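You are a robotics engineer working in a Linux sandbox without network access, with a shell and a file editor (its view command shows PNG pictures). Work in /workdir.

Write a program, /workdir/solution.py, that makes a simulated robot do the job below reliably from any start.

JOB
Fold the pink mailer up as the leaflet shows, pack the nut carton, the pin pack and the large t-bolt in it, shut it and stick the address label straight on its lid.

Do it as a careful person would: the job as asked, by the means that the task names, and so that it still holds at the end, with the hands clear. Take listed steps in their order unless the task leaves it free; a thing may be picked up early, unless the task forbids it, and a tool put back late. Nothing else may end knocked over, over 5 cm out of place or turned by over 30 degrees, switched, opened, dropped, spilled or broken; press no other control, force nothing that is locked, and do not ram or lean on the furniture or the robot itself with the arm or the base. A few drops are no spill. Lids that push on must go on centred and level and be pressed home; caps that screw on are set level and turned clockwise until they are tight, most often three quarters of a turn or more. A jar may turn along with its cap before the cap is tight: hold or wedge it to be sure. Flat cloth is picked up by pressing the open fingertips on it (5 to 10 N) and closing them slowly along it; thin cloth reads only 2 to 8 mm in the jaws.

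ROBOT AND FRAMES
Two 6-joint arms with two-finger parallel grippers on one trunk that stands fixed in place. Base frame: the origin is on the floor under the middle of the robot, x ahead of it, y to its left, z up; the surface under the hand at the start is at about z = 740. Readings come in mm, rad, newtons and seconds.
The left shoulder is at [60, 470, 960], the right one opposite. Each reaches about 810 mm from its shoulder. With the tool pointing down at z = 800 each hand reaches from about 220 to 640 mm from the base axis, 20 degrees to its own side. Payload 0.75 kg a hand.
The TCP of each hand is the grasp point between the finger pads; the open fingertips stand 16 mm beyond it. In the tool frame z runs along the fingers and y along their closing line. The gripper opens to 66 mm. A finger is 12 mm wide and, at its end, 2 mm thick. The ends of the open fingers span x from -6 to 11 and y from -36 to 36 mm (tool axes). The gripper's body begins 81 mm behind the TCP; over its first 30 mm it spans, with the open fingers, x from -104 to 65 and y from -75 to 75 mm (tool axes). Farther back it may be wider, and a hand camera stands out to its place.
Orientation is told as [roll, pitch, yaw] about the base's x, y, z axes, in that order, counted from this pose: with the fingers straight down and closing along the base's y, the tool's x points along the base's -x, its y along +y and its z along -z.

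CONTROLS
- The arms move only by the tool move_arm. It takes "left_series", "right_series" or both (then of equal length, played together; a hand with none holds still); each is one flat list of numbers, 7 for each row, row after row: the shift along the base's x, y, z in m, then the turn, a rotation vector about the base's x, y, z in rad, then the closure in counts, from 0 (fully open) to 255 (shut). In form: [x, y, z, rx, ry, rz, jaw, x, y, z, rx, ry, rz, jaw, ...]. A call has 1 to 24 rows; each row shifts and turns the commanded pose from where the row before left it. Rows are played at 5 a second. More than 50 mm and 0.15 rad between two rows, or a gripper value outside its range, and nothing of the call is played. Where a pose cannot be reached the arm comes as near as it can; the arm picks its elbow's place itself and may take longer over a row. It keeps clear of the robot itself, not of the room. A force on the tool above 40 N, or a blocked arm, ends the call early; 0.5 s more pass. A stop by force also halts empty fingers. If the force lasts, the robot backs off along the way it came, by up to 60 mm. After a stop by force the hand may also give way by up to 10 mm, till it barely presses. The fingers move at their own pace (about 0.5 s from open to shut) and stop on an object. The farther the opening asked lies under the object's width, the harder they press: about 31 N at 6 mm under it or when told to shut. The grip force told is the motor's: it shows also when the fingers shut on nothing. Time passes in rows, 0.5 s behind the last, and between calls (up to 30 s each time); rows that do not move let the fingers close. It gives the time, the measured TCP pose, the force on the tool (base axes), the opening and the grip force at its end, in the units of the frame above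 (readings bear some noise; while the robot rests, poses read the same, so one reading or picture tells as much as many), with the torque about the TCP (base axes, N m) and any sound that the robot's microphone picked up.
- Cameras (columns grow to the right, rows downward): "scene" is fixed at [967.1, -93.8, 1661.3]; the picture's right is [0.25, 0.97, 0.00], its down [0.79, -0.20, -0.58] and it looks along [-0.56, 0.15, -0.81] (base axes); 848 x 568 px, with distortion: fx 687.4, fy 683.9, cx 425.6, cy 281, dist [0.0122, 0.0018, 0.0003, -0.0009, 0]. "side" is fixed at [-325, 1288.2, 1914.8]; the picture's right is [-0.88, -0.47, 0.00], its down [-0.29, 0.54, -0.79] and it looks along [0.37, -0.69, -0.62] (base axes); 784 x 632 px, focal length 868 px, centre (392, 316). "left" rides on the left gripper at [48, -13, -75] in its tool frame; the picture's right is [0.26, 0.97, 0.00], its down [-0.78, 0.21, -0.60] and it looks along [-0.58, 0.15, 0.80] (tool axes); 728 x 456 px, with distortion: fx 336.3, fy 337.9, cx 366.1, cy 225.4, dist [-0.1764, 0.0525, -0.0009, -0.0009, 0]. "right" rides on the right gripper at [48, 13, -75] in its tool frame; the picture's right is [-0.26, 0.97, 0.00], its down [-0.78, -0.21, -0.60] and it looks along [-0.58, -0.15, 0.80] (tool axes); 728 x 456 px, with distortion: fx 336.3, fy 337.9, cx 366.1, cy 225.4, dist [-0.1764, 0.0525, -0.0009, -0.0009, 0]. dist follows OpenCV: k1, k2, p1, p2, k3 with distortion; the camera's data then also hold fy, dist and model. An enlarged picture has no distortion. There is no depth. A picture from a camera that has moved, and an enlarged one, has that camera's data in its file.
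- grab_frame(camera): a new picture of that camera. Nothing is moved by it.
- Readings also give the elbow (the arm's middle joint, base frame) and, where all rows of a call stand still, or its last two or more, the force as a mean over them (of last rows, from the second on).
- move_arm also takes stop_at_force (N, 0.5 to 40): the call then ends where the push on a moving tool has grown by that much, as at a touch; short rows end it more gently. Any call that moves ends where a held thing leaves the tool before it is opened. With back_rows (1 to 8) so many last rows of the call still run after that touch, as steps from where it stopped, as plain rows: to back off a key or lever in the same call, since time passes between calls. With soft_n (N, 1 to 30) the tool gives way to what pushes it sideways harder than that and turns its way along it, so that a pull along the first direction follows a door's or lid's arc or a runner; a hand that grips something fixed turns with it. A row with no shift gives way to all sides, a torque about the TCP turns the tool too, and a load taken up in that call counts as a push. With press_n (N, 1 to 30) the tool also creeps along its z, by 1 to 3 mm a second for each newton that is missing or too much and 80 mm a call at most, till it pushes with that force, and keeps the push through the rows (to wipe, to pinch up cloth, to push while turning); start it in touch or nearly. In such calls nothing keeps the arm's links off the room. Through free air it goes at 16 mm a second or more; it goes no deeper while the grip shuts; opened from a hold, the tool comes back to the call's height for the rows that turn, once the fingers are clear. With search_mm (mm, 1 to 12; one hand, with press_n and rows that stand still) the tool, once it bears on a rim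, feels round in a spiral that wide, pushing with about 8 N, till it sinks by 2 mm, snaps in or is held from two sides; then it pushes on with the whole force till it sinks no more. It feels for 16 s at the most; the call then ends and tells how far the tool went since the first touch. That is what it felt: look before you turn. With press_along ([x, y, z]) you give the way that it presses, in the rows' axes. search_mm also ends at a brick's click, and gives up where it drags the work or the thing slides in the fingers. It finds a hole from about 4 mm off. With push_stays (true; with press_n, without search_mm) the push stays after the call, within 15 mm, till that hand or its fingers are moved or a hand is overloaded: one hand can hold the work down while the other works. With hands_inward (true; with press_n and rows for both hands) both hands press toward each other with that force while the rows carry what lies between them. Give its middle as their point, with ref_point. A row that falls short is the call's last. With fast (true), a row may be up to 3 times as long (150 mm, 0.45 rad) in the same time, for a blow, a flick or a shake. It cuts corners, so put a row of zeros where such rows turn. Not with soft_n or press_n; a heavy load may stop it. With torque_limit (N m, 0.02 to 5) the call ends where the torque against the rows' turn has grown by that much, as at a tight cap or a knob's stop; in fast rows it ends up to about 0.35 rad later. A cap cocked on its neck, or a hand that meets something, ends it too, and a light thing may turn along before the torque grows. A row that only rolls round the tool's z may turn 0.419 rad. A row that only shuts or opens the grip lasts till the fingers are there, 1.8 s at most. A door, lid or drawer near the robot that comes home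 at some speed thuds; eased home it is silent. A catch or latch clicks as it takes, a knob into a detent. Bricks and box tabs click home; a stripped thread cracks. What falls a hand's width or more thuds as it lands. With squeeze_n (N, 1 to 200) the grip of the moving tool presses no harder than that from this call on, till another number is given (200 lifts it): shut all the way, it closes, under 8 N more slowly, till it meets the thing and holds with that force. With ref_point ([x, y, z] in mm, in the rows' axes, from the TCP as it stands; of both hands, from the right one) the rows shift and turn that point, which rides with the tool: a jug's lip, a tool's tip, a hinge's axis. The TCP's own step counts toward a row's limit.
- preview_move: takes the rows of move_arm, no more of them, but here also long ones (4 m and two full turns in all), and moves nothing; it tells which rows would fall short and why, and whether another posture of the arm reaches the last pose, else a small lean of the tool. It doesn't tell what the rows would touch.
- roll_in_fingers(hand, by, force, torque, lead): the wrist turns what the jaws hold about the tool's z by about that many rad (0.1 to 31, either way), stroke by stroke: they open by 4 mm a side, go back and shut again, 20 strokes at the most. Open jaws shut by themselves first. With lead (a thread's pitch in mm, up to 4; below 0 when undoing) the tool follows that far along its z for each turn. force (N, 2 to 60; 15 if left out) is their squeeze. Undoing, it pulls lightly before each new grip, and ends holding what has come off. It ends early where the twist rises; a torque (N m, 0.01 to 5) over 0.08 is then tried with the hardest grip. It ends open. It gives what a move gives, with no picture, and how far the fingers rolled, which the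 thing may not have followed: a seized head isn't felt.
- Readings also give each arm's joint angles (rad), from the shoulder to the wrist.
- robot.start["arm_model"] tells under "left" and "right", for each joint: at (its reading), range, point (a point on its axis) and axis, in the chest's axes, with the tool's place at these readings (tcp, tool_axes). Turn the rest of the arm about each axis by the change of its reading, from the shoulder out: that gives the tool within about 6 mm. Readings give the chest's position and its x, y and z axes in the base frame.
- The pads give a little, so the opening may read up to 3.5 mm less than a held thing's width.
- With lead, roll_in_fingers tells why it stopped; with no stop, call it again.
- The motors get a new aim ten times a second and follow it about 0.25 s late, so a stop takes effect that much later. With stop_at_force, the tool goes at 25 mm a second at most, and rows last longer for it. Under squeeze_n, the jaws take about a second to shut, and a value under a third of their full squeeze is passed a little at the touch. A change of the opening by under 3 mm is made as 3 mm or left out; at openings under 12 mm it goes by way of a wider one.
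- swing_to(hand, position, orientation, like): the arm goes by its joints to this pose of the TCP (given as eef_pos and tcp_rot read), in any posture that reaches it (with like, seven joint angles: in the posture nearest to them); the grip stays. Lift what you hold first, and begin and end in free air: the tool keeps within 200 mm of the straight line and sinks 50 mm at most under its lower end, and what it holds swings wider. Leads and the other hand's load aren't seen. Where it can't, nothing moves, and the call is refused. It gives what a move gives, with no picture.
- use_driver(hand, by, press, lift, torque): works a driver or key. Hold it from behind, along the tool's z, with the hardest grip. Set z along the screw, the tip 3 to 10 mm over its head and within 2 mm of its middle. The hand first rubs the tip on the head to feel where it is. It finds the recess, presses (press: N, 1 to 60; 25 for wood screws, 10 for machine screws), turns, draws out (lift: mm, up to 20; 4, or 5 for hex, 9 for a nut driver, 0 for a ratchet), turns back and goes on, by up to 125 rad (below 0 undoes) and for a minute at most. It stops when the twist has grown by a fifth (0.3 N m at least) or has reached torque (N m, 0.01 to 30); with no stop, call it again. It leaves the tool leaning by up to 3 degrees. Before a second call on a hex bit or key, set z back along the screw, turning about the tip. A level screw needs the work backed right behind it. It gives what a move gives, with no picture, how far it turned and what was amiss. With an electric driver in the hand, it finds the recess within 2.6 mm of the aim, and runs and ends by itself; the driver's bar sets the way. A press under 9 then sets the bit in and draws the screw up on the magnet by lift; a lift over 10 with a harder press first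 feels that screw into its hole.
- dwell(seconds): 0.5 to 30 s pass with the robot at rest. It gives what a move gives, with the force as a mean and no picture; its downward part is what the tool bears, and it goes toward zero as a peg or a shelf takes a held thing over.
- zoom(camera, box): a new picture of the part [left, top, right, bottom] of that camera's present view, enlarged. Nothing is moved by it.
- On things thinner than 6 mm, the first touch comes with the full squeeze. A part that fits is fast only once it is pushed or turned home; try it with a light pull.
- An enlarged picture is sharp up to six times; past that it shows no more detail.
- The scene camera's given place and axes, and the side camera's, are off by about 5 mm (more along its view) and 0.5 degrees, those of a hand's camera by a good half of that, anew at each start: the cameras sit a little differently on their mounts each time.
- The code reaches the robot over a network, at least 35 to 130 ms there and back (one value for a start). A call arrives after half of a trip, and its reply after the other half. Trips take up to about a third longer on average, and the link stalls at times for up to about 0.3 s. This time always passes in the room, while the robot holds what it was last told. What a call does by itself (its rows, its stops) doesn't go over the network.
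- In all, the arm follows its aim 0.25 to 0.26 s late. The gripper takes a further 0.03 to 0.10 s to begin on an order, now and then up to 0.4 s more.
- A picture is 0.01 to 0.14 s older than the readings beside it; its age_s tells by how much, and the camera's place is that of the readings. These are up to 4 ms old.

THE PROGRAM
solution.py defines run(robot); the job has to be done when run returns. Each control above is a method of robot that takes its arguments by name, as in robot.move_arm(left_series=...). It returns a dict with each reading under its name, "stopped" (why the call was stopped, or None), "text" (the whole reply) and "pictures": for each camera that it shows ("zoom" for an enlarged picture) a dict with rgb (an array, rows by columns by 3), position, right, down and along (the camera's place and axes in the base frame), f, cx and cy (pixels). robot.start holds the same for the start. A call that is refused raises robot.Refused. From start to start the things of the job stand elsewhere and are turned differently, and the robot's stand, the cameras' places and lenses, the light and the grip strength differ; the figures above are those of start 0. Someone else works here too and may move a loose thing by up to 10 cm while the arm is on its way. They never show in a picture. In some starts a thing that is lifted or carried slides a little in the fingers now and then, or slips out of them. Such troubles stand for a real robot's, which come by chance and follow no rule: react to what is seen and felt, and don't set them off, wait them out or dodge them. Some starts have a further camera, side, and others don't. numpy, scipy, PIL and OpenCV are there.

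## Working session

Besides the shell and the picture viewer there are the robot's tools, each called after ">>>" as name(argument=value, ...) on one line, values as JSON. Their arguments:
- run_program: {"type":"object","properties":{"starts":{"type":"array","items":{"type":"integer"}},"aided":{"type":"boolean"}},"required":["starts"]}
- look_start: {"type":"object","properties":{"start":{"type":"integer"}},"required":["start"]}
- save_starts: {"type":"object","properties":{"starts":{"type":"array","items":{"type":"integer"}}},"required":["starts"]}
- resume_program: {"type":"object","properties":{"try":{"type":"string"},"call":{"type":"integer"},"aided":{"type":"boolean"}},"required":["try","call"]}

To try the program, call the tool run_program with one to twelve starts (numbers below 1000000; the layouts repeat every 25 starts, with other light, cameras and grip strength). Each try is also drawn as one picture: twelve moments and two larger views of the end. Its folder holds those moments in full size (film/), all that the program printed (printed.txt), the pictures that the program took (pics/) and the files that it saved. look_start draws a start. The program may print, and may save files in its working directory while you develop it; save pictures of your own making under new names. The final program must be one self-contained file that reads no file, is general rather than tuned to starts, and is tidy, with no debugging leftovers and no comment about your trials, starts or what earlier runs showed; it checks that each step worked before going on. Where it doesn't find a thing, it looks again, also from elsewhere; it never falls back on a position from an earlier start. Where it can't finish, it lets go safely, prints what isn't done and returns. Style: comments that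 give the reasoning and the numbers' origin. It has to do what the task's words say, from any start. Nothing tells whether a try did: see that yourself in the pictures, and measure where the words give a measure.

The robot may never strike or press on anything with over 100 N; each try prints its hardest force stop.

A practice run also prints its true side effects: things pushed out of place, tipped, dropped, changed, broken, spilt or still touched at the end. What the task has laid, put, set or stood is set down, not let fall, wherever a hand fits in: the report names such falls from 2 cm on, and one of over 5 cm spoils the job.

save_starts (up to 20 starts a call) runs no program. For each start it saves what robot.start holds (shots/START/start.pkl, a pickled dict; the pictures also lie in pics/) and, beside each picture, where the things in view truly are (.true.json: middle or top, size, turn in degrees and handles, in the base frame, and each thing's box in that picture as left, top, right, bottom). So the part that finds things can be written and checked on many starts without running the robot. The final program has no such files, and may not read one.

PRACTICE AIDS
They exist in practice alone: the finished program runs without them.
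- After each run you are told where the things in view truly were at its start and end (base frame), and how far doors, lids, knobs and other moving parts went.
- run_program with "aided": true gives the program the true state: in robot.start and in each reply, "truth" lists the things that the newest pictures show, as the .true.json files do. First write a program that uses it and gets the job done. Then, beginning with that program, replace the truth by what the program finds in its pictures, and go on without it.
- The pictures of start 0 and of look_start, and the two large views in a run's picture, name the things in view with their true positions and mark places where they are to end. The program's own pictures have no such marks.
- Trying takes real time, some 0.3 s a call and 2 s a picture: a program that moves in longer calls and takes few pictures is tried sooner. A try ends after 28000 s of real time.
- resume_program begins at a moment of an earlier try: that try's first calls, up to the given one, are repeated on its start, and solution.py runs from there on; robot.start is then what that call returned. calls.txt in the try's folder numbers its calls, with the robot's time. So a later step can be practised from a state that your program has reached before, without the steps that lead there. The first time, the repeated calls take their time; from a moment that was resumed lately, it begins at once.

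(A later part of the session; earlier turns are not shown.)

```bash
cd /workdir; cat src/e_plan.py src/e_things.py
```

```text
# ---------------------------------------------------------------------------------------------
# Keeping clear. The hand is a set of solids measured on pictures of it, in the tool's x, its y and
# the distance behind the fingertips. Everything else is a cloud of points.
# ---------------------------------------------------------------------------------------------
HAND_BLOCKS = np.array([[(-25, -75, 87), (22, 75, 115)],  # rail
                        [(20, -25, 87), (64, 25, 110)],  # camera
                        [(-116, -23, 104), (-25, 23, 155)],  # bracket opposite the camera
                        [(-38, -36, 115), (36, 36, 245)]], float)  # wrist
FOREARM_RADIUS = 38.0
# The plate that the arms stand on overhangs the table up to x = 170; their feet taper upward from it.
PLATE = np.array([(x, y, z) for x, z in ((170, 775), (170, 803), (170, 833), (140, 833), (105, 833), (70, 833))
                  for y in range(-590, 591, 20)]
                 + [(60 + r * np.cos(a), y + r * np.sin(a), z) for r, z in ((85, 865), (70, 900), (55, 935))
                    for a in np.linspace(-1.6, 1.6, 11) for y in (-470, 470)], float)


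# The robot refuses poses that it believes to touch the plate. Its belief, as preview_move tells it, is
# met within 4 mm by these balls (x, y, z from the fingertips, radius) on the hand as the motors read it.
HAND_BALLS = np.array([(x, s * y, -depth, r) for s in (-1, 1) for x, y, depth, r in (
    (-3, 31, 11, 18), (-4, 38, 41, 26), (-4, 38, 70, 39), (-4, 54, 99, 31), (-75, 0, 141, 51), (38, 11, 105, 29))], float)


def believed_gap(hand, q):
    tcp, axes = forward(hand, q)
    balls = tcp + (HAND_BALLS[:, :3] + TIP) @ axes.T
    return (np.hypot((balls[:, 0] - 170).clip(0), (balls[:, 2] - 823).clip(0)) - HAND_BALLS[:, 3]).min()


def finger_size(depth):
    return np.minimum(5.5 + 0.36 * depth, 28), np.minimum(1.5 + 0.45 * depth, 26)


def block_rims(low, high, step):
    (x0, y0, z0), (x1, y1, z1) = low, high
    ring = along_lines([(x0, y0), (x0, y1), (x1, y1), (x1, y0)], step)
    return np.vstack([np.column_stack([ring, np.full(len(ring), z)]) for z in np.linspace(z0, z1, int((z1 - z0) / 35) + 2)])


BODY_POINTS = np.vstack([block_rims(*block, 26) for block in HAND_BLOCKS])


def opening_at(jaw):
    return 66 * (1 - jaw / 255)


@functools.cache
def hand_points(opening):
    fingers = [(i * finger_size(d)[0], j * (opening / 2 + finger_size(d)[1]), d)
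               for d in (0, 14, 28, 42, 56, 70) for i in (-1, 0, 1) for j in (-1, 1)]
    return np.vstack([fingers, BODY_POINTS]) * (1, 1, -1)


def finger_solids(way):
    """The corners of a solid round each finger."""
    half = opening_at(way.jaw) / 2
    return [way.tip + np.array([(i * (finger_size(d)[0] + 2), s * (half + y), -d) for d in (-2, 30, 60, 80) for i in (-1, 1)
                                for y in (-2, finger_size(d)[1] + 2)]) @ way.axes.T for s in (-1, 1)]


def hand_gap(way, points):
    """The least distance from the hand to the points; below 0 where one lies inside it."""
    p = (points - way.tip) @ way.axes * (1, 1, -1)
    p = p[(np.abs(p - (-26, 0, 122)) < (140, 125, 175)).all(1)]
    if not len(p):
        return 50.0
    out = np.maximum(HAND_BLOCKS[:, None, 0] - p, p - HAND_BLOCKS[:, None, 1])
    gap = (np.linalg.norm(out.clip(0), axis=2) + out.max(2).clip(max=0)).min()
    wide, thick = finger_size(p[:, 2])
    fingers = np.max([0.94 * (np.abs(p[:, 0]) - wide), -p[:, 2], p[:, 2] - 88,
                      0.91 * (np.abs(p[:, 1]) - opening_at(way.jaw) / 2 - thick)], 0)
    return min(gap, fingers.min(), 50.0)


class Posed:
    """An arm at a waypoint."""

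    def __init__(self, arm, way, q):
        self.way, self.q = way, q
        elbow, wrist = chain(arm.hand, q + arm.offsets)[:2]
        self.forearm = wrist + arm.shift + np.outer(np.arange(9) / 8, elbow - wrist)
        self.points = way.tip + hand_points(round(opening_at(way.jaw))) @ way.axes.T
        self.load = way.tip + arm.load @ way.axes.T

    def gap_to(self, points):
        if not len(points):
            return 50.0
        return min(hand_gap(self.way, points), cdist(self.forearm, points).min() - FOREARM_RADIUS,
                   cdist(self.load, points).min(initial=60) - 4)

    def gap_to_arm(self, other):
        if cdist(self.points[::7], other.points[::7]).min() > 110:
            return 50.0
        return min(self.gap_to(other.points), other.gap_to(self.points),
                   cdist(self.forearm, other.forearm).min() - 2 * FOREARM_RADIUS)


def posed_now(arm):
    return Posed(arm, Way(*arm.pose(), arm.goal.jaw), arm.q)


def lack(have, want):
    """0 where there is as much as wanted, 1 where there is none; it goes on rising from there."""
    return (max(want - have, 0) / want) ** 2


def follow(arm, ways):
    """The arm at each of the waypoints, and a cost for the worst posture; None where it cannot follow."""
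    path, cost = [], 0.0
    for way in ways:
        q = arm.joints_for(way.tip, way.axes, path[-1] if path else None)
        if q is None or (spare := np.minimum(q - JOINT_MIN, JOINT_MAX - q) - 0.08).min() < 0:
            return None
        # A straight wrist or elbow makes the joints race.
        cost = max(cost, 6 * lack(q[4], 0.55) + 6 * lack(q[2] - 0.25, 0.55) + 0.05 * q[3] ** 2 + 0.01 * q[5] ** 2
                   + 9 * lack(believed_gap(arm.hand, q) - 5, 15) + 5 * lack(spare[[0, 1, 3, 5]].min(), 0.3))
        path.append(q)
    return [Posed(arm, way, q) for way, q in zip(ways, path)], cost


# A stroke that costs 2 just grazes the card or passes a thing at 7 mm. Up to FAIR it is taken as it is.
FAIR, HOPELESS = 4.0, 11.0


class Choice:
    def __init__(self, cost, option, poses):
        self.cost, self.option, self.poses = cost, option, poses


class Stroke:
    """The options (cost, option) of a hand for a stroke, given as ways(option) -> waypoints. Cost is added
    for a poor posture and for coming near the table, the things on it and the given points of card."""

    def __init__(self, rig, hand, options, ways, card=()):
        self.rig, self.hand, self.ways, self.card = rig, hand, ways, card
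        self.options, self.known = sorted(options, key=lambda o: o[0]), {}

    def judge(self, cost, option):
        poses, posture = follow(self.rig[self.hand], self.ways(option)) or ([], np.inf)
        cost += posture
        for weight, wanted, gap in ((8, 15, lambda p: p.points[36:, 2].min() - TABLE), (2, 8, lambda p: p.gap_to(self.card)),
                                    (8, 15, lambda p: p.gap_to(self.rig.room.points))):
            if cost < HOPELESS:
                cost += weight * lack(min(map(gap, poses)), wanted)
        return Choice(cost, option, poses)

    def best(self, others=(), count=1, limit=HOPELESS):
        """The cheapest choices, with cost added for coming near the given poses of the other arm."""
        best = []
        for i, (cost, option) in enumerate(self.options):
            if cost >= limit:
                break
            alone = self.known[i] = self.known.get(i) or self.judge(cost, option)
            cost = alone.cost
            for mine, other in ((mine, other) for mine in alone.poses[::-1] for other in others):
                if cost >= limit:
                    break
                cost = max(cost, alone.cost + 8 * lack(mine.gap_to_arm(other), 25))
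            if cost < limit:
                best = sorted(best + [Choice(cost, option, alone.poses)], key=lambda c: c.cost)[:count]
                limit = best[-1].cost if len(best) == count else limit
        return best


def best_hand(rig, hands, options, ways, card, what, others=()):
    """The hand that does a stroke at the least cost, and how."""
    plans = [(hand, plan) for hand in hands for plan in Stroke(rig, hand, options, ways, card).best(others, 1, rig.limit)]
    if not plans:
        raise Trouble(f'the hands cannot get at the {what}')
    hand, plan = min(plans, key=lambda each: each[1].cost)
    rig.cost = max(rig.cost, plan.cost)
    return hand, plan


def best_pair(rig, firsts, seconds, what):
    """The cheapest way to do one of the strokes `firsts` while the other hand does its stroke in `seconds`."""
    best, limit = None, rig.limit
    for hand, first in sorted(((s.hand, c) for s in firsts for c in s.best((), 8, limit)), key=lambda each: each[1].cost):
        for second in seconds[other_hand(hand)].best(first.poses, 1, limit - first.cost - 0.1):
            best, limit = (hand, first, second), first.cost + second.cost
    if best is None:
        raise Trouble(f'the hands cannot get at the {what}')
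    rig.cost = max(rig.cost, limit)
    return best


def other_hand(hand):
    return 'left' if hand == 'right' else 'right'


def travel(rig, hand, q, jaw=None, card=()):
    """Goes to the joint angles q through free air: straight in the joints where that is clear, else
    by way of higher places."""
    arm, other = rig[hand], posed_now(rig[other_hand(hand)])
    jaw = arm.goal.jaw if jaw is None else jaw
    start = arm.joints_for(arm.goal.tip, arm.goal.axes, arm.q)
    start = arm.q if start is None else start

    def raised(q, by):
        tip, axes = arm.pose(q)
        for inward in (0.3, 0.7, 1.2):
            up = arm.joints_for(tip + by * (UP + inward * unit((shoulder(hand) - tip) * (0.3, 1, 0))), axes, q)
            if up is not None and (up > JOINT_MIN + 0.05).all() and (up < JOINT_MAX - 0.05).all():
                return up
        return q

    def poses_on(corners):
        poses = []
        for a, b in zip(corners, corners[1:]):
            (p0, a0), (p1, a1) = arm.pose(a), arm.pose(b)
            count = int(max(np.linalg.norm(p1 - p0) / 30, (np.abs(b - a) * (19, 19, 14, 9, 9, 9)).max())) + 1
            poses += [Posed(arm, Way(*arm.pose(x), jaw), x) for x in np.linspace(a, b, count + 1)[1:]]
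        return poses

    def gaps(p):
        return vec(p.points[:, 2].min() - TABLE, p.gap_to(rig.room.points), p.gap_to_arm(other) - 10, p.gap_to(card) + 8,
                   believed_gap(hand, p.q))

    wanted = np.minimum(20, np.minimum(*[gaps(Posed(arm, Way(*arm.pose(x), jaw), x)) for x in (start, q)]) - 2)
    routes = [[], [raised(start, 50), raised(q, 50)], [raised(start, 120), raised(q, 120)],
              [raised(start, 100), arm.lookout, raised(q, 100)], [raised(start, 190), raised(q, 190)]]
    best = None
    for route in routes:
        poses = poses_on([start, *route, q])
        spare = min((gaps(p) - wanted).min() for p in poses)
        if best is None or spare > best[0]:
            best = spare, poses
        if spare >= 0:
            break
    if best[0] < -12:
        raise Trouble(f'there is no clear way for the {hand} hand')
    rig.move({hand: [p.way for p in best[1]]}, step=48)


def go_home(rig, hand, card=()):
    q = rig[hand].lookout
    if np.abs(q - rig[hand].q).max() > 0.1:
        travel(rig, hand, q, card=card)
    if rig[hand].goal.jaw != OPEN:
        rig.move({hand: Way(jaw=OPEN)}, rest=2)


# ---------------------------------------------------------------------------------------------
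# Seeing the other things. Each is a few blocks with a colour, measured on pictures of it. It is
# searched for in a view from above, and then moved till it covers its colours in the pictures.
# ---------------------------------------------------------------------------------------------
def block_corners(low, high):
    return np.array([(x, y, z) for x in (low[0], high[0]) for y in (low[1], high[1]) for z in (low[2], high[2])], float)


class Thing:
    """parts: (colour or None for any, low corner, high corner), from the middle of the thing's foot.
    A later part hides an earlier one."""

    def __init__(self, name, *parts):
        self.name = name
        self.parts = [(colour, block_corners(low, high)) for colour, low, high in parts]
        self.rims = np.vstack([block_rims(low, high, 15) for colour, low, high in parts if colour])
        self.middle = (self.rims.min(0) + self.rims.max(0)) / 2


class Item(Thing):
    """It is gripped `balance` from its middle, where it is `waist` wide, with `squeeze` N, and goes
    into the box `place` to the left of the middle."""

    def __init__(self, name, waist, balance, squeeze, place, *parts):
        super().__init__(name, *parts)
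        self.waist, self.balance, self.squeeze, self.place = waist, balance, squeeze, place


ITEMS = [Item('nut carton', 30, 0, 8, 0, ('blue', (-39, -15, 0), (39, 15, 17)), (None, (-34, -12, 17), (34, 12, 17))),
         Item('pin pack', 20, 3, 8, -39, ('yellow', (-35, -10, 0), (27, 10, 17)), ('grey', (28, -10, 2), (35, 10, 17)),
              (None, (-28, -5, 18), (27, 5, 18))),
         Item('large t-bolt', 16, 9, 25, 40, ('steel', (-45, -7.5, 6), (35, 7.5, 10)), ('steel', (35, -17, 1), (45, 17, 15)))]
BOARD = Thing('board', ('brown', (-60, -95, 0), (60, 95, 12)), (None, (-42, -82, 12), (42, 82, 12)))
# The origin of the feeder lies under the middle of the label's free end.
FEEDER = Thing('label', ('grey', (23, -59, 0), (143, 59, 65)), ('dark', (34, -58, 75), (138, 58, 75)),
               ('white', (0, -30, 75), (80, 30, 75)), (None, (5, -26, 75), (76, 26, 75)))

CELL = 2.5
CELLS = np.stack(np.meshgrid(np.arange(130, 760, CELL), np.arange(-720, 720, CELL), indexing='ij'), -1)


def on_cells(z):
    return np.dstack([CELLS, np.full(CELLS.shape[:2], z)])


def convex(pixels):
    """The hull of the pixels as OpenCV wants it for drawing to a sixteenth of a pixel."""
    return cv2.convexHull(np.round(16 * pixels.clip(-3000, 3000)).astype(np.int32))


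class View:
    """A picture from a hand that is at `way`. For each colour it holds 1 where a pixel has it, -1
    where it has not, and 0 where the fingers are."""

    def __init__(self, camera, way):
        self.camera = camera = camera.plain()
        self.scale = camera.focal[0] / (camera.place[2] - TABLE)
        light, magenta, blue = colours(camera.rgb, 1.0).transpose(2, 0, 1)
        free = (camera.rgb.max(2) > 0).astype(np.uint8)
        for finger in finger_solids(way):
            cv2.fillConvexPoly(free, convex(camera.project(finger)), 0, shift=4)

        def above(values, limit, span):
            return np.clip((values - limit) / span, -1, 1)

        def square(mm):
            return np.ones((int(mm * self.scale) | 1,) * 2, np.uint8)

        # Wood has blue at about -0.48 and grey things within 0.16 of 0. The board is 0.11 more magenta
        # than the table, and it and the feeder are 0.5 to 1.1 darker than the brightest thing nearby.
        plain = np.minimum(above(-magenta, -0.22, 0.08), above(magenta, -0.27, 0.08))
        grey = np.minimum(plain, above(-np.abs(blue - 0.04), -0.28, 0.1))
        wood = np.minimum(plain, above(-blue, 0.24, 0.1))
        shade = cv2.dilate(light, square(90)) - light
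        table = np.median(np.append(magenta[(wood > 0.5) & (shade < 0.3) & (free > 0)], -0.08))
        brown = above((magenta - table) / 0.11 + shade / 0.8, 1.1, 0.4)
        # The white panel on the carton, inside its blue rim, must not pass for steel.
        carton = above(blue, 0.28, 0.12)
        steel = np.minimum(above(light, 3.9, 0.3), -cv2.morphologyEx(carton, cv2.MORPH_CLOSE, square(30)))
        self.colours = {name: (free * values).astype(np.float32) for name, values in dict(
            blue=carton, yellow=above(-magenta, 0.27, 0.08), grey=grey,
            steel=np.minimum(grey, steel), brown=np.minimum(wood, brown), wood=wood,
            white=np.minimum(grey, above(-shade, -0.42, 0.2)), dark=np.minimum(grey, above(shade, 0.42, 0.2))).items()}

    def from_above(self, colour, z):
        points = on_cells(z)
        return np.nan_to_num(sample(self.colours[colour], self.camera.project(points)))

    def match(self, thing, frame):
        """Square millimetres of the thing that have its colours less those that have not, and all of them."""
        parts = [self.camera.project(frame(corners)) for _, corners in thing.parts]
        low = np.floor(np.vstack(parts).min(0)).clip(-400, 1200).astype(int)
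        high = np.ceil(np.vstack(parts).max(0)).clip(-400, 1200).astype(int) + 1
        mask = np.zeros((high - low)[::-1], np.uint8)
        for i, pixels in enumerate(parts):
            cv2.fillConvexPoly(mask, convex(pixels - low), i + 1, shift=4)
        (x0, y0), (x1, y1) = (np.clip(corner, 0, self.camera.rgb.shape[1::-1]) for corner in (low, high))
        shown, total = mask[y0 - low[1]:y1 - low[1], x0 - low[0]:x1 - low[0]], vec(0, 0)
        for i, (colour, _) in enumerate(thing.parts):
            if colour:
                total[1] += (mask == i + 1).sum()
                if x1 > x0 and y1 > y0:
                    total[0] += self.colours[colour][y0:y1, x0:x1][shown == i + 1].sum()
        return total / self.scale ** 2


def mosaic(views, colour, z):
    layers = [view.from_above(colour, z) for view in views]
    return np.sum(layers, 0) / np.abs(layers).sum(0).clip(1)


def search(thing, views, level, allowed):
    """The best place for a thing among the allowed cells. Its colour counts against it in a rim round
    it, so that large things of the same colour do not pass for it."""
    reach = int(np.linalg.norm(thing.rims[:, :2], axis=1).max() / CELL) + 7
    masks = np.zeros((2 * reach + 1,) * 2, np.uint8)
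    for i, (_, corners) in enumerate(thing.parts):
        cv2.fillConvexPoly(masks, convex(corners[:, 1::-1] / CELL + reach), i + 1, shift=4)
    rim = cv2.dilate(masks, np.ones((13, 13))).astype(bool) & ~cv2.dilate(masks, np.ones((5, 5))).astype(bool)
    patterns = {}
    for i, (colour, _) in enumerate(thing.parts):
        if colour:
            patterns[colour] = patterns.get(colour, 0) + np.float32(masks == i + 1)
    patterns[thing.parts[0][0]] -= np.float32(0.7 * rim * sum(p.sum() for p in patterns.values()) / rim.sum())
    maps = {colour: mosaic(views, colour, level + 1.7 * thing.middle[2]) for colour in patterns}
    best = -np.inf, None
    for yaw in range(0, 360, 10):
        spin = cv2.getRotationMatrix2D((reach, reach), yaw, 1)
        score = sum(cv2.filter2D(maps[colour], -1, cv2.warpAffine(pattern, spin, masks.shape), borderType=cv2.BORDER_CONSTANT)
                    for colour, pattern in patterns.items())
        cell = np.unravel_index(np.where(allowed, score, -np.inf).argmax(), score.shape)
        if score[cell] > best[0]:
            best = score[cell], Frame(*CELLS[cell], rad(yaw), level)
    return best[1]


def refine(thing, views, frame):
    """The thing's frame near a guess, and the share of it that has its colours in the best picture."""
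    def varied(x):
        return Frame(*(frame.origin[:2] + x[:2]), frame.yaw + x[2] / 50, frame.origin[2])

    views = [view for view in views if view.camera.shows(frame(thing.rims)).any()]
    if not views:
        return frame, 0.0
    for step in (4, 1.5):
        frame = varied(climb(lambda x: sum(view.match(thing, varied(x))[0] for view in views), 3, step, 0.2))
    return frame, max(hit / (area + 1) for hit, area in (view.match(thing, frame) for view in views))


def cell_of(points):
    return (points[:, :2] - CELLS[0, 0]) / CELL


def footprint(points):
    cells = np.zeros(CELLS.shape[:2], np.uint8)
    return cv2.fillConvexPoly(cells, convex(cell_of(points)[:, ::-1]), 1, shift=4)


def find_bounds(views, known):
    """The cells beyond the work where no picture shows bare table, save for the known things: the leaflet.
    And the x of the table's near edge, as far as bare table is seen."""
    wood = np.array([view.from_above('wood', TABLE) for view in views])
    bare = cv2.morphologyEx(np.uint8(wood.max(0) > 0.5), cv2.MORPH_OPEN, np.ones((5, 5)))
    taken = (wood.min(0) < -0.5) & (bare == 0) & (CELLS[..., 0] > 480) & (np.abs(CELLS[..., 1]) < 370)
    for points in known:
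        taken &= footprint(points) == 0
    wide = cv2.morphologyEx(bare, cv2.MORPH_OPEN, np.ones((13, 25)))
    edge = min(CELLS[wide > 0][:, 0].min(initial=np.inf), np.vstack(known[:len(PANELS)])[:, 0].min())
    return cv2.morphologyEx(np.uint8(taken), cv2.MORPH_OPEN, np.ones((11, 11))), edge


class Room:
    """All that the hands and the mailer have to keep clear of. frames tells where the things stand."""

    def __init__(self, frames, clutter=np.zeros(CELLS.shape[:2], np.uint8), edge=170.0):
        self.frames, self.clutter, self.edge = frames, clutter, edge
        solids = [frame(thing.rims) for thing, frame in frames.items()]
        # The clutter is taken for a wall on its near side, leaning back less than the leaflet does.
        wall = [(CELLS[column.argmax(), 0, 0] + 0.2 * z, y, TABLE + z) for column, y in zip(clutter.T[::8], CELLS[0, ::8, 1])
                if column.any() for z in range(0, 300, 30)]
        self.points = np.vstack([PLATE, np.reshape(wall, (-1, 3)), *solids])
        low = [footprint(points[points[:, 2] < TABLE + 70]) for points in solids]
        self.gaps = [CELL * cv2.distanceTransform(np.uint8(cells == 0), cv2.DIST_L2, 5).clip(max=999)
                     for cells in (sum(low, 0 * clutter), clutter)]

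    def having(self, thing, frame):
        return Room({**self.frames, thing: frame}, self.clutter, self.edge)

    def without(self, *things):
        return Room({thing: frame for thing, frame in self.frames.items() if thing not in things}, self.clutter, self.edge)

    def gap(self, points):
        """How far the points are from the things and the clutter, seen from above."""
        height = points[:, 2:] - TABLE
        return min(gaps[tuple(np.round(cell_of(p)).astype(int).clip(0, np.subtract(gaps.shape, 1)).T)].min()
                   for gaps, p in zip(self.gaps, (points[height[:, 0] < 85], points - height * (0.2, 0, 0))))
```

```bash
cd /workdir; cat src/e_view.py src/i_main.py
```

```text
# ---------------------------------------------------------------------------------------------
# Looking round.
# ---------------------------------------------------------------------------------------------
def arm_axes(hand, point, lean, swing=0.0, roll=0.0):
    """Tool axes told from the upright plane through the shoulder and a point."""
    d = point - shoulder(hand)
    return about_z(np.arctan2(d[1], d[0])) @ about_x(swing) @ about_y(-lean) @ DOWN_TOOL @ about_z(roll)


def reach_toward(arm, tip, axes):
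    """Joint angles for a pose, or for the nearest one on the way to the middle of the arm's reach."""
    middle = shoulder(arm.hand) + vec(270, -170 * SIDE[arm.hand], 30)
    for share in np.arange(0, 1.01, 0.04):
        q = arm.joints_for(tip + share * (middle - tip), axes)
        if q is not None and q[2] > 0.55 and q[4] > 0.3 and (q > JOINT_MIN + 0.1).all() and (q < JOINT_MAX - 0.1).all():
            return q
    raise Trouble(f'the {arm.hand} hand does not get near {np.round(tip)}')


def set_lookouts(rig, frame):
    """Each hand waits 235 mm to its side of the mailer, where its camera sees it between the open fingers."""
    for hand, s in SIDE.items():
        tip = vec(np.clip(frame.origin[0] - 30, 290, 360), frame.origin[1] + 235 * s, 950)
        rig[hand].lookout = reach_toward(rig[hand], tip, about_z(-1.4 * s) @ about_y(-0.42) @ DOWN_TOOL)


def look_down(rig, hand, point, distance, card=()):
    """Sets a hand's camera so that it has the point in the upper part of its picture, clear of the fingers."""
    def stroke(option):
        axes = arm_axes(hand, point, *option)
        return [Way(point - axes @ (vec(42, 0, -91) + distance * vec(-0.24, 0, 0.97)), axes, OPEN)]

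    options = [(2 * (lean + 0.1) ** 2 + 2 * swing ** 2 + 0.3 * roll ** 2, (lean, swing, roll))
               for lean in np.arange(-0.2, 0.9, 0.15) for swing in (-0.3, 0, 0.3) for roll in (-0.7, 0, 0.7)]
    go_home(rig, other_hand(hand), card)
    plans = Stroke(rig, hand, options, stroke, card).best([posed_now(rig[other_hand(hand)])], 1, 6)
    for plan in plans:
        travel(rig, hand, plan.poses[0].q, OPEN, card)
    return bool(plans)


# Tip (u, v, height) over the blank, then lean, swing and roll, for the left hand; mirrored for the right.
CALIBRATION_POSES = [((-40, 130, 230), 0.1, 0, -0.6), ((-60, 110, 150), 0.45, 0.3, -0.9), ((-40, 40, 140), 0.35, -0.3, 0),
                     ((60, 100, 130), 0.1, 0.25, 0.7), ((20, 190, 130), 0.55, -0.1, 0.2), ((-30, 120, 210), -0.1, -0.2, -0.3)]


def view_from(rig, hand, points=None):
    return View(rig.look(hand) if points is None else rig.look_at(hand, points), posed_now(rig[hand]).way)


def around(points, margin):
    return block_rims(points.min(0) - (margin, margin, 0), points.max(0) + (margin, margin, 0), 30)


def find_blank(rig):
    """The rough frame of the flat blank, seen with the hands at several places if need be."""
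    for y in (0, -120, 120):
        set_lookouts(rig, Frame(360, y, 0))
        for hand in sorted(SIDE, key=lambda h: -rig[h].tcp[1] * SIDE[h]):
            go_home(rig, hand)
        blank, share = rough_blank([rig.look(name) for name in ('scene', *SIDE)])
        if share > 0.6:
            return blank
    raise Trouble('the mailer is not to be seen')


def calibrate(rig):
    """Finds the blank, and fits the errors of both arms to pictures of it. Gives the mailer and the views."""
    for _ in range(3):
        blank, taken = find_blank(rig), []
        set_lookouts(rig, blank)
        go_home(rig, 'right')
        for hand, s in SIDE.items():
            arm = rig[hand]
            for pose in CALIBRATION_POSES + [None]:
                q = arm.lookout
                if pose:
                    (u, v, z), lean, swing, roll = pose
                    tip = blank(u, v * s, z)
                    tip[0] = max(tip[0], 260)
                    q = reach_toward(arm, tip, arm_axes(hand, tip, lean, swing * s, roll * s))
                travel(rig, hand, q, OPEN)
                told = Camera(rig.robot.grab_frame(camera=hand)['pictures'][hand])
                found = camera_from_blank(told, blank)
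                if found:
                    taken.append((hand, (arm.q, arm.tcp, arm.tcp_axes), told, *found))
        if min(sum(each[0] == hand for each in taken) for hand in SIDE) < 5:
            continue
        blank, misfit = fit_arms(rig, taken, blank)
        for arm in rig.arms.values():
            arm.goal = Way(*arm.pose(), OPEN)
        # Pictures that do not agree mean that the blank was moved between them.
        if np.percentile(misfit, 80) < 12:
            set_lookouts(rig, blank)
            return Mailer(blank), [View(rig[hand].true_camera(told, state), Way(*rig[hand].pose(state[0]), OPEN))
                                   for hand, state, told, *_ in taken]
    raise Trouble('the pictures of the mailer do not agree')


def survey(rig, mailer, loose, hands=SIDE, twice=True):
    """Takes the hands to their lookouts and gives the mailer as they see it; see fit_mailer."""
    for attempt in range(4):
        for hand in hands:
            go_home(rig, hand, mailer.cloud())
        if not rig.real:
            return mailer
        states = [mailer] + [mailer.bent({name: a}) for name, angles in loose.items() for a in angles]
        points = around(np.vstack([state.point(*each) for state in states for each in zip(PANELS, CORNERS)]), 15 + 100 * attempt)
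        cameras = [rig.look_at(hand, points) for hand in hands] + [rig.look('scene') for _ in range(attempt > 1)]
        if len(hands) == 1 and twice:
            # One view leaves the distance in doubt, so the hand goes round to the front for a second.
            hand, spin = hands[0], about_z(0.75 * SIDE[hands[0]])
            tip, axes = rig[hand].pose(rig[hand].lookout)
            tip = mailer.frame.origin + spin @ (tip - mailer.frame.origin) + 30 * UP
            travel(rig, hand, reach_toward(rig[hand], np.maximum(tip, (215, -999, 0)), spin @ axes), card=mailer.cloud())
            cameras.append(rig.look_at(hand, points))
        seen, sights = fit_mailer(cameras, mailer, loose)
        shift, mailer = np.linalg.norm(seen.frame.origin - mailer.frame.origin), seen
        # A mailer that has shifted far may be cut off in the enlarged pictures, so they are taken again.
        if shift < 20 and attempt != 2 and min(sight.share(seen) for sight in sights) > 0.75:
            return seen
        set_lookouts(rig, seen.frame)
    raise Trouble('the mailer does not look as it should')


# Places that the cameras are aimed at to search the table, each hand's own side first.
SEARCH_AIMS = [(350, 290), (620, 130), (260, 250), (480, 330), (330, 30)]


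def support(rig, mailer, point):
    """The level on which an item at this point lies."""
    board = rig.room.frames.get(BOARD)
    if board and (np.abs(board.local(point)[:2]) < (60, 95)).all():
        return TABLE + 12
    return TABLE + CARD * in_box(mailer, point)


def in_box(mailer, point):
    return (np.abs(mailer.frame.local(point)[:2]) < (50, 78)).all()


def spot(rig, mailer, thing, views, near=None):
    """The frame of a thing in the views, within 150 mm of `near` if that is given, or None."""
    allowed = CELLS[..., 0] > 180
    if near:
        allowed &= np.linalg.norm(CELLS - near(thing.middle)[:2], axis=2) < 150
    frame = search(thing, views, near.origin[2] if near else TABLE, allowed)
    if thing in ITEMS:
        frame.origin[2] = support(rig, mailer, frame.origin)
    frame, share = refine(thing, views, frame)
    return frame if share > (0.4 if near else 0.25) else None


def locate(rig, mailer, thing, hand, views=None):
    """Looks closely at a thing where it was last seen. If it is not there, both hands search the table
    for it; their pictures are added to `views`."""
    card, views = mailer.cloud(), [] if views is None else views

    def confirm(guess):
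        for each in (hand, other_hand(hand)) if guess else ():
            if look_down(rig, each, guess(thing.middle), 330 if thing is FEEDER else 420, card):
                return spot(rig, mailer, thing, [view_from(rig, each, around(guess(thing.rims), 45))], guess)

    frame = confirm(rig.room.frames.get(thing))
    for each, (x, y) in ((each, aim) for each in (hand, other_hand(hand)) for aim in SEARCH_AIMS):
        if frame:
            rig.room = rig.room.having(thing, frame)
            return frame
        if look_down(rig, each, vec(x, y * SIDE[each] - 90 * (each == 'right'), TABLE), 460, card):
            views.append(view_from(rig, each))
            frame = confirm(spot(rig, mailer, thing, views[-1:]))
    raise Trouble(f'the {thing.name} is not to be seen')


def look_round(rig, mailer, views):
    """Finds the board with its items, the label's feeder and the leaflet."""
    for hand, things in (('left', [BOARD, *ITEMS]), ('right', [FEEDER])):
        locate(rig, mailer, things[0], hand, views)
        view = view_from(rig, hand, around(rig.room.frames[things[0]](things[0].rims), 45))
        for item in things[1:]:
            frame = spot(rig, mailer, item, [view], rig.room.frames[BOARD])
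            rig.room = rig.room.having(item, frame) if frame else rig.room
        if look_down(rig, hand, vec(650, -75 + 125 * SIDE[hand], TABLE), 460):
            views.append(view_from(rig, hand))
        go_home(rig, hand)
    known = [mailer.point(*each) for each in zip(PANELS, CORNERS)]
    known += [frame(around(thing.rims, 35)) for thing, frame in rig.room.frames.items()]
    rig.room = Room(rig.room.frames, *find_bounds(views, known))


# ---------------------------------------------------------------------------------------------
# Sliding the mailer to where the hands have room for their work.
# ---------------------------------------------------------------------------------------------
def part_way(start, end, share):
    return Frame(*(start.origin + share * (end.origin - start.origin))[:2], start.yaw + share * wrap(end.yaw - start.yaw))


def distance(a, b):
    """How far the outer parts of the mailer move between two frames."""
    return np.linalg.norm(a.origin - b.origin) + 130 * abs(wrap(a.yaw - b.yaw))


def carried(way, start, end, push=(0, 0, 0)):
    return Way(end(start.local(way.tip)), end.axes @ start.axes.T @ way.axes, way.jaw, push)


def slide(rig, mailer, goal):
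    """Two hands slide the flat card by pressing on it, as fingers cling to it better than the table
    does (0.4 of the load). One hand takes the finished box by a side wall."""
    start, boxed = mailer.frame, mailer.is_boxed()
    spots = on_own_side((5, 115), (-25, 120), (20, 60), *([(165, 55), (80, 55)] if mailer.angles['back'] < 3 else []))
    holds = {hand: wall_pinch(mailer, hand) if boxed else Press(mailer, spots, 10) for hand in SIDE}

    def ways(hand, option):
        way = holds[hand].stroke(hand, option)
        return way + [carried(w, start, goal) for w in (way[-1], way[0])]

    strokes = {hand: Stroke(rig, hand, hold.options(hand), functools.partial(ways, hand), mailer.cloud(hold.touched))
               for hand, hold in holds.items()}
    if boxed:
        grips = dict(sorted(((hand, plan) for hand in SIDE for plan in strokes[hand].best()), key=lambda each: each[1].cost)[:1])
    else:
        grips = dict(zip(SIDE, best_pair(rig, [strokes['left']], strokes, 'mailer')[1:]))
    if not grips:
        raise Trouble('the hands cannot get at the box')
    paths = {}
    for hand, plan in grips.items():
        way = plan.poses[-3].way
        travel(rig, hand, plan.poses[0].q, way.jaw, mailer.cloud())
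        holds[hand].take(rig, hand, way)
        pull = 0.4 * unit(carried(way, start, goal).tip - way.tip + 1e-6)
        paths[hand] = [carried(way, start, part_way(start, goal, share), (0, 0, 0) if boxed else 10 * (pull - UP))
                       for share in np.linspace(0, 1, 7)]
    rig.move(paths, step=7, free=False, rest=2)
    for hand in grips:
        holds[hand].release(rig, hand)
    set_lookouts(rig, goal)


def route(rig, mailer, goal):
    """Frames by way of which the mailer gets to the goal without meeting anything, or None."""
    start = mailer.frame
    rims = np.vstack([start.local(mailer.point(name, RIMS[name])) for name in PANELS])
    least = min(rig.room.gap(start(rims)) - 2, 6)
    x, _, z = goal(rims).T
    # The base has to stay on the table, and what stands up has to stay clear of the robot's plate.
    if rig.room.gap(goal(rims)) < 10 or x[:len(RIMS['base'])].min() < rig.room.edge or x[z > TABLE + 20].min(initial=999) < 195:
        return None
    (x0, y0), (x1, y1) = start.origin[:2], goal.origin[:2]
    for corners in ([], [(x0, y0, goal.yaw)], [(x1, y1, start.yaw)], [(x0, y1, goal.yaw)], [(x1, y0, start.yaw)]):
        frames = [start, *(Frame(*corner) for corner in corners), goal]
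        if all(rig.room.gap(part_way(a, b, share)(rims)) >= least for a, b in zip(frames, frames[1:]) for share in np.linspace(0, 1, 9)):
            return frames[1:]


def slide_to(rig, mailer, goal):
    for frame in route(rig, mailer, goal):
        for _ in range(6):
            left = distance(mailer.frame, frame)
            if left < 9:
                break
            end = part_way(mailer.frame, frame, 1 / np.ceil(left / 110))
            slide(rig, mailer, end)
            mailer = survey(rig, Mailer(end, mailer.angles), {})
    return mailer


# ---------------------------------------------------------------------------------------------
# The job.
# ---------------------------------------------------------------------------------------------
class Step:
    """acts: the ways to do it, as functions of the rig and the mailer. It is done when the panel of
    its name stands at `least` degrees or more; `usual` are the angles that it should leave, and
    `loose` the ranges of those that are measured after it."""

    def __init__(self, what, acts, panel=None, least=None, usual=(), loose=()):
        self.what, self.acts, self.panel, self.least, self.usual, self.loose = what, acts, panel, least, dict(usual), dict(loose)
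        self.attempts, self.finished = 0, False

    def done(self, mailer):
        return mailer.angles[self.panel] >= self.least if self.panel else self.finished


def bend(what, panel, least, usual, *acts, loose=()):
    return Step(f'{what} the {panel}', acts, panel, least, {panel: usual}, {panel: (-9, min(usual + 30, 111)), **dict(loose)})


def on(side, act):
    return lambda rig, m: act(rig, side, m)


def by_either_hand(act):
    return [on(hand, act) for hand in SIDE]


def creasing_steps():
    def lift(name, least, usual, *how):
        return bend('lift', name, least, usual, lambda rig, m: pinch_lift(rig, m, name, *how))

    steps = [lift(side + ' inner', 12, 20, 56.8, (0,), 5.5, 45, 10) for side in SIDE]
    steps += [lift('front', 6.5, 10, 58.3, (-40, 40, -65, 65), 3.5, 35, 12),
              bend('fold', 'front', 85, 88, fold_front, loose={side + ' front ear': (-30, 12) for side in SIDE})]
    for side in SIDE:
        steps += [lift(side + ' back ear', 8, 15, 49, (0,), 8, 35, 9), bend('fold', side + ' back ear', 80, 92, on(side, fold_back_ear))]
    return steps + [bend('raise', 'back', 36, 45, *by_either_hand(raise_back))]


def forming_steps():
    steps = [bend('fold', side + ' front ear', 80, 92, on(side, fold_front_ear), loose={'front': (66, 99)}) for side in SIDE]
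    return steps + [Step('form the box', by_either_hand(form_box), usual={**finished_side('left'), **finished_side('right')},
                         loose={'lid': (-12, 12)})]


def packing_steps():
    return [Step(f'pack the {item.name}', [lambda rig, m, item=item: pack(rig, m, item)]) for item in ITEMS]


def shutting_steps():
    def flap(hand):
        return lambda rig, m: fold_on_lid(rig, hand, m, 'flap', [(215.5, v * SIDE[hand]) for v in (30, 45)], 40,
                                          LidPinch(m, other_hand(hand)), 118, 2)

    def wing(hand):
        return lambda rig, m: fold_on_lid(rig, hand, m, hand + ' wing', [(u, 77.5 * SIDE[hand]) for u in (150, 158)], 36,
                                          wall_pinch(m, other_hand(hand)), 175, 0)

    upright = {'lid': (-12, 24)}
    return [bend('fold', 'flap', 45, 63, *map(flap, SIDE), loose=upright),
            *(bend('fold', side + ' wing', 80, 88, wing(side), loose=upright) for side in SIDE),
            bend('lower', 'lid', 28, 42, lower_lid, loose={'flap': (42, 90)}),
            Step('shut the lid', [shut_lid], 'lid', 86, {'lid': 90, 'flap': 90}, {'lid': (30, 96), 'flap': (42, 99)}),
            Step('stick the label on', [stick_label]), Step('press the label down', [press_label])]


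def rehearse(rig, mailer, step, limit=HOPELESS):
    """The cost of the cheapest way to do a step, and that way."""
    best = np.inf, None
    for act in step.acts:
        rehearsal = Rehearsal(rig, mailer.frame, min(limit, best[0]))
        try:
            act(rehearsal, mailer)
            best = rehearsal.cost, act
        except Trouble:
            pass
    return best


def best_place(rig, mailer, steps):
    """Where the most of the steps can be done one after the other at a fair cost, or else the first best."""
    def worth(frame):
        state, total = Mailer(frame, mailer.angles), 0.0
        for step in steps:
            cost = rehearse(rig, state, step, FAIR if total else HOPELESS)[0]
            if cost > FAIR:
                return total or -cost
            total, state = total + 10 - cost ** 2 / 2, state.bent(step.usual)
        return total

    # On a bare table the arms work best at these places: near and askew on the flat blank, then square and farther out.
    usual = Frame(340, 0, -0.25) if mailer.angles['back'] < 30 else Frame(385, -10, 0)

    def promise(frame):
        x, y, _ = frame.origin - usual.origin
        return (x / 45) ** 2 + (y / 60) ** 2 + ((frame.yaw - usual.yaw) / 0.4) ** 2 + distance(frame, mailer.frame) / 200

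    frames = [Frame(x, y, rad(yaw)) for x in range(280, 431, 10) for y in range(-200, 101, 10) for yaw in range(-48, 49, 4)]
    here = worth(mailer.frame)
    tried = [(here + (4 if here > 0 else 0.5), mailer.frame)]
    for frame in sorted(frames, key=promise):
        best = max(total for total, _ in tried)
        if best > 7.5 * len(steps) or len(tried) > (16 if best > 14 else 30 if best > 0 else 70):
            break
        if all(distance(frame, other) > 20 + len(tried) / 2 for _, other in tried) and route(rig, mailer, frame):
            tried.append((worth(frame), frame))
    return max(tried, key=lambda each: each[0])[1]


def work_through(rig, mailer, steps):
    """Does the first step that is not done, looks at the result, and so on till all are done."""
    cost = np.inf
    while left := [step for step in steps if not step.done(mailer)]:
        step, usual = left[0], {}
        step.attempts += 1
        if step.attempts > 6:
            raise Trouble(f'could not {step.what}')
        try:
            if cost < np.inf:
                cost, act = rehearse(rig, mailer, step)
            for bearable in (FAIR, FAIR + 2):
                if cost > bearable:
                    goal = best_place(rig, mailer, left)
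                    mailer = mailer if goal is mailer.frame else slide_to(rig, mailer, goal)
                    cost, act = rehearse(rig, mailer, step)
            rig.check(act, 'there is no room for the hands')
            act(rig, mailer)
            step.finished, usual = True, step.usual
        except Trouble as trouble:
            print(f'{step.what}: {trouble}')
            withdraw(rig)
        mailer = survey(rig, mailer.bent(usual), step.loose)
    return mailer


def run(robot):
    rig, stages = Rig(robot), [creasing_steps(), forming_steps(), packing_steps(), shutting_steps()]
    try:
        mailer, views = calibrate(rig)
        look_round(rig, mailer, views)
        mailer = survey(rig, mailer, {})
        for steps in stages:
            mailer = work_through(rig, mailer, steps)
    except (Trouble, robot.Refused) as trouble:
        print(f'Giving up: {trouble}. Not done:', ', '.join(step.what for steps in stages for step in steps if not step.finished))
        withdraw(rig)
```

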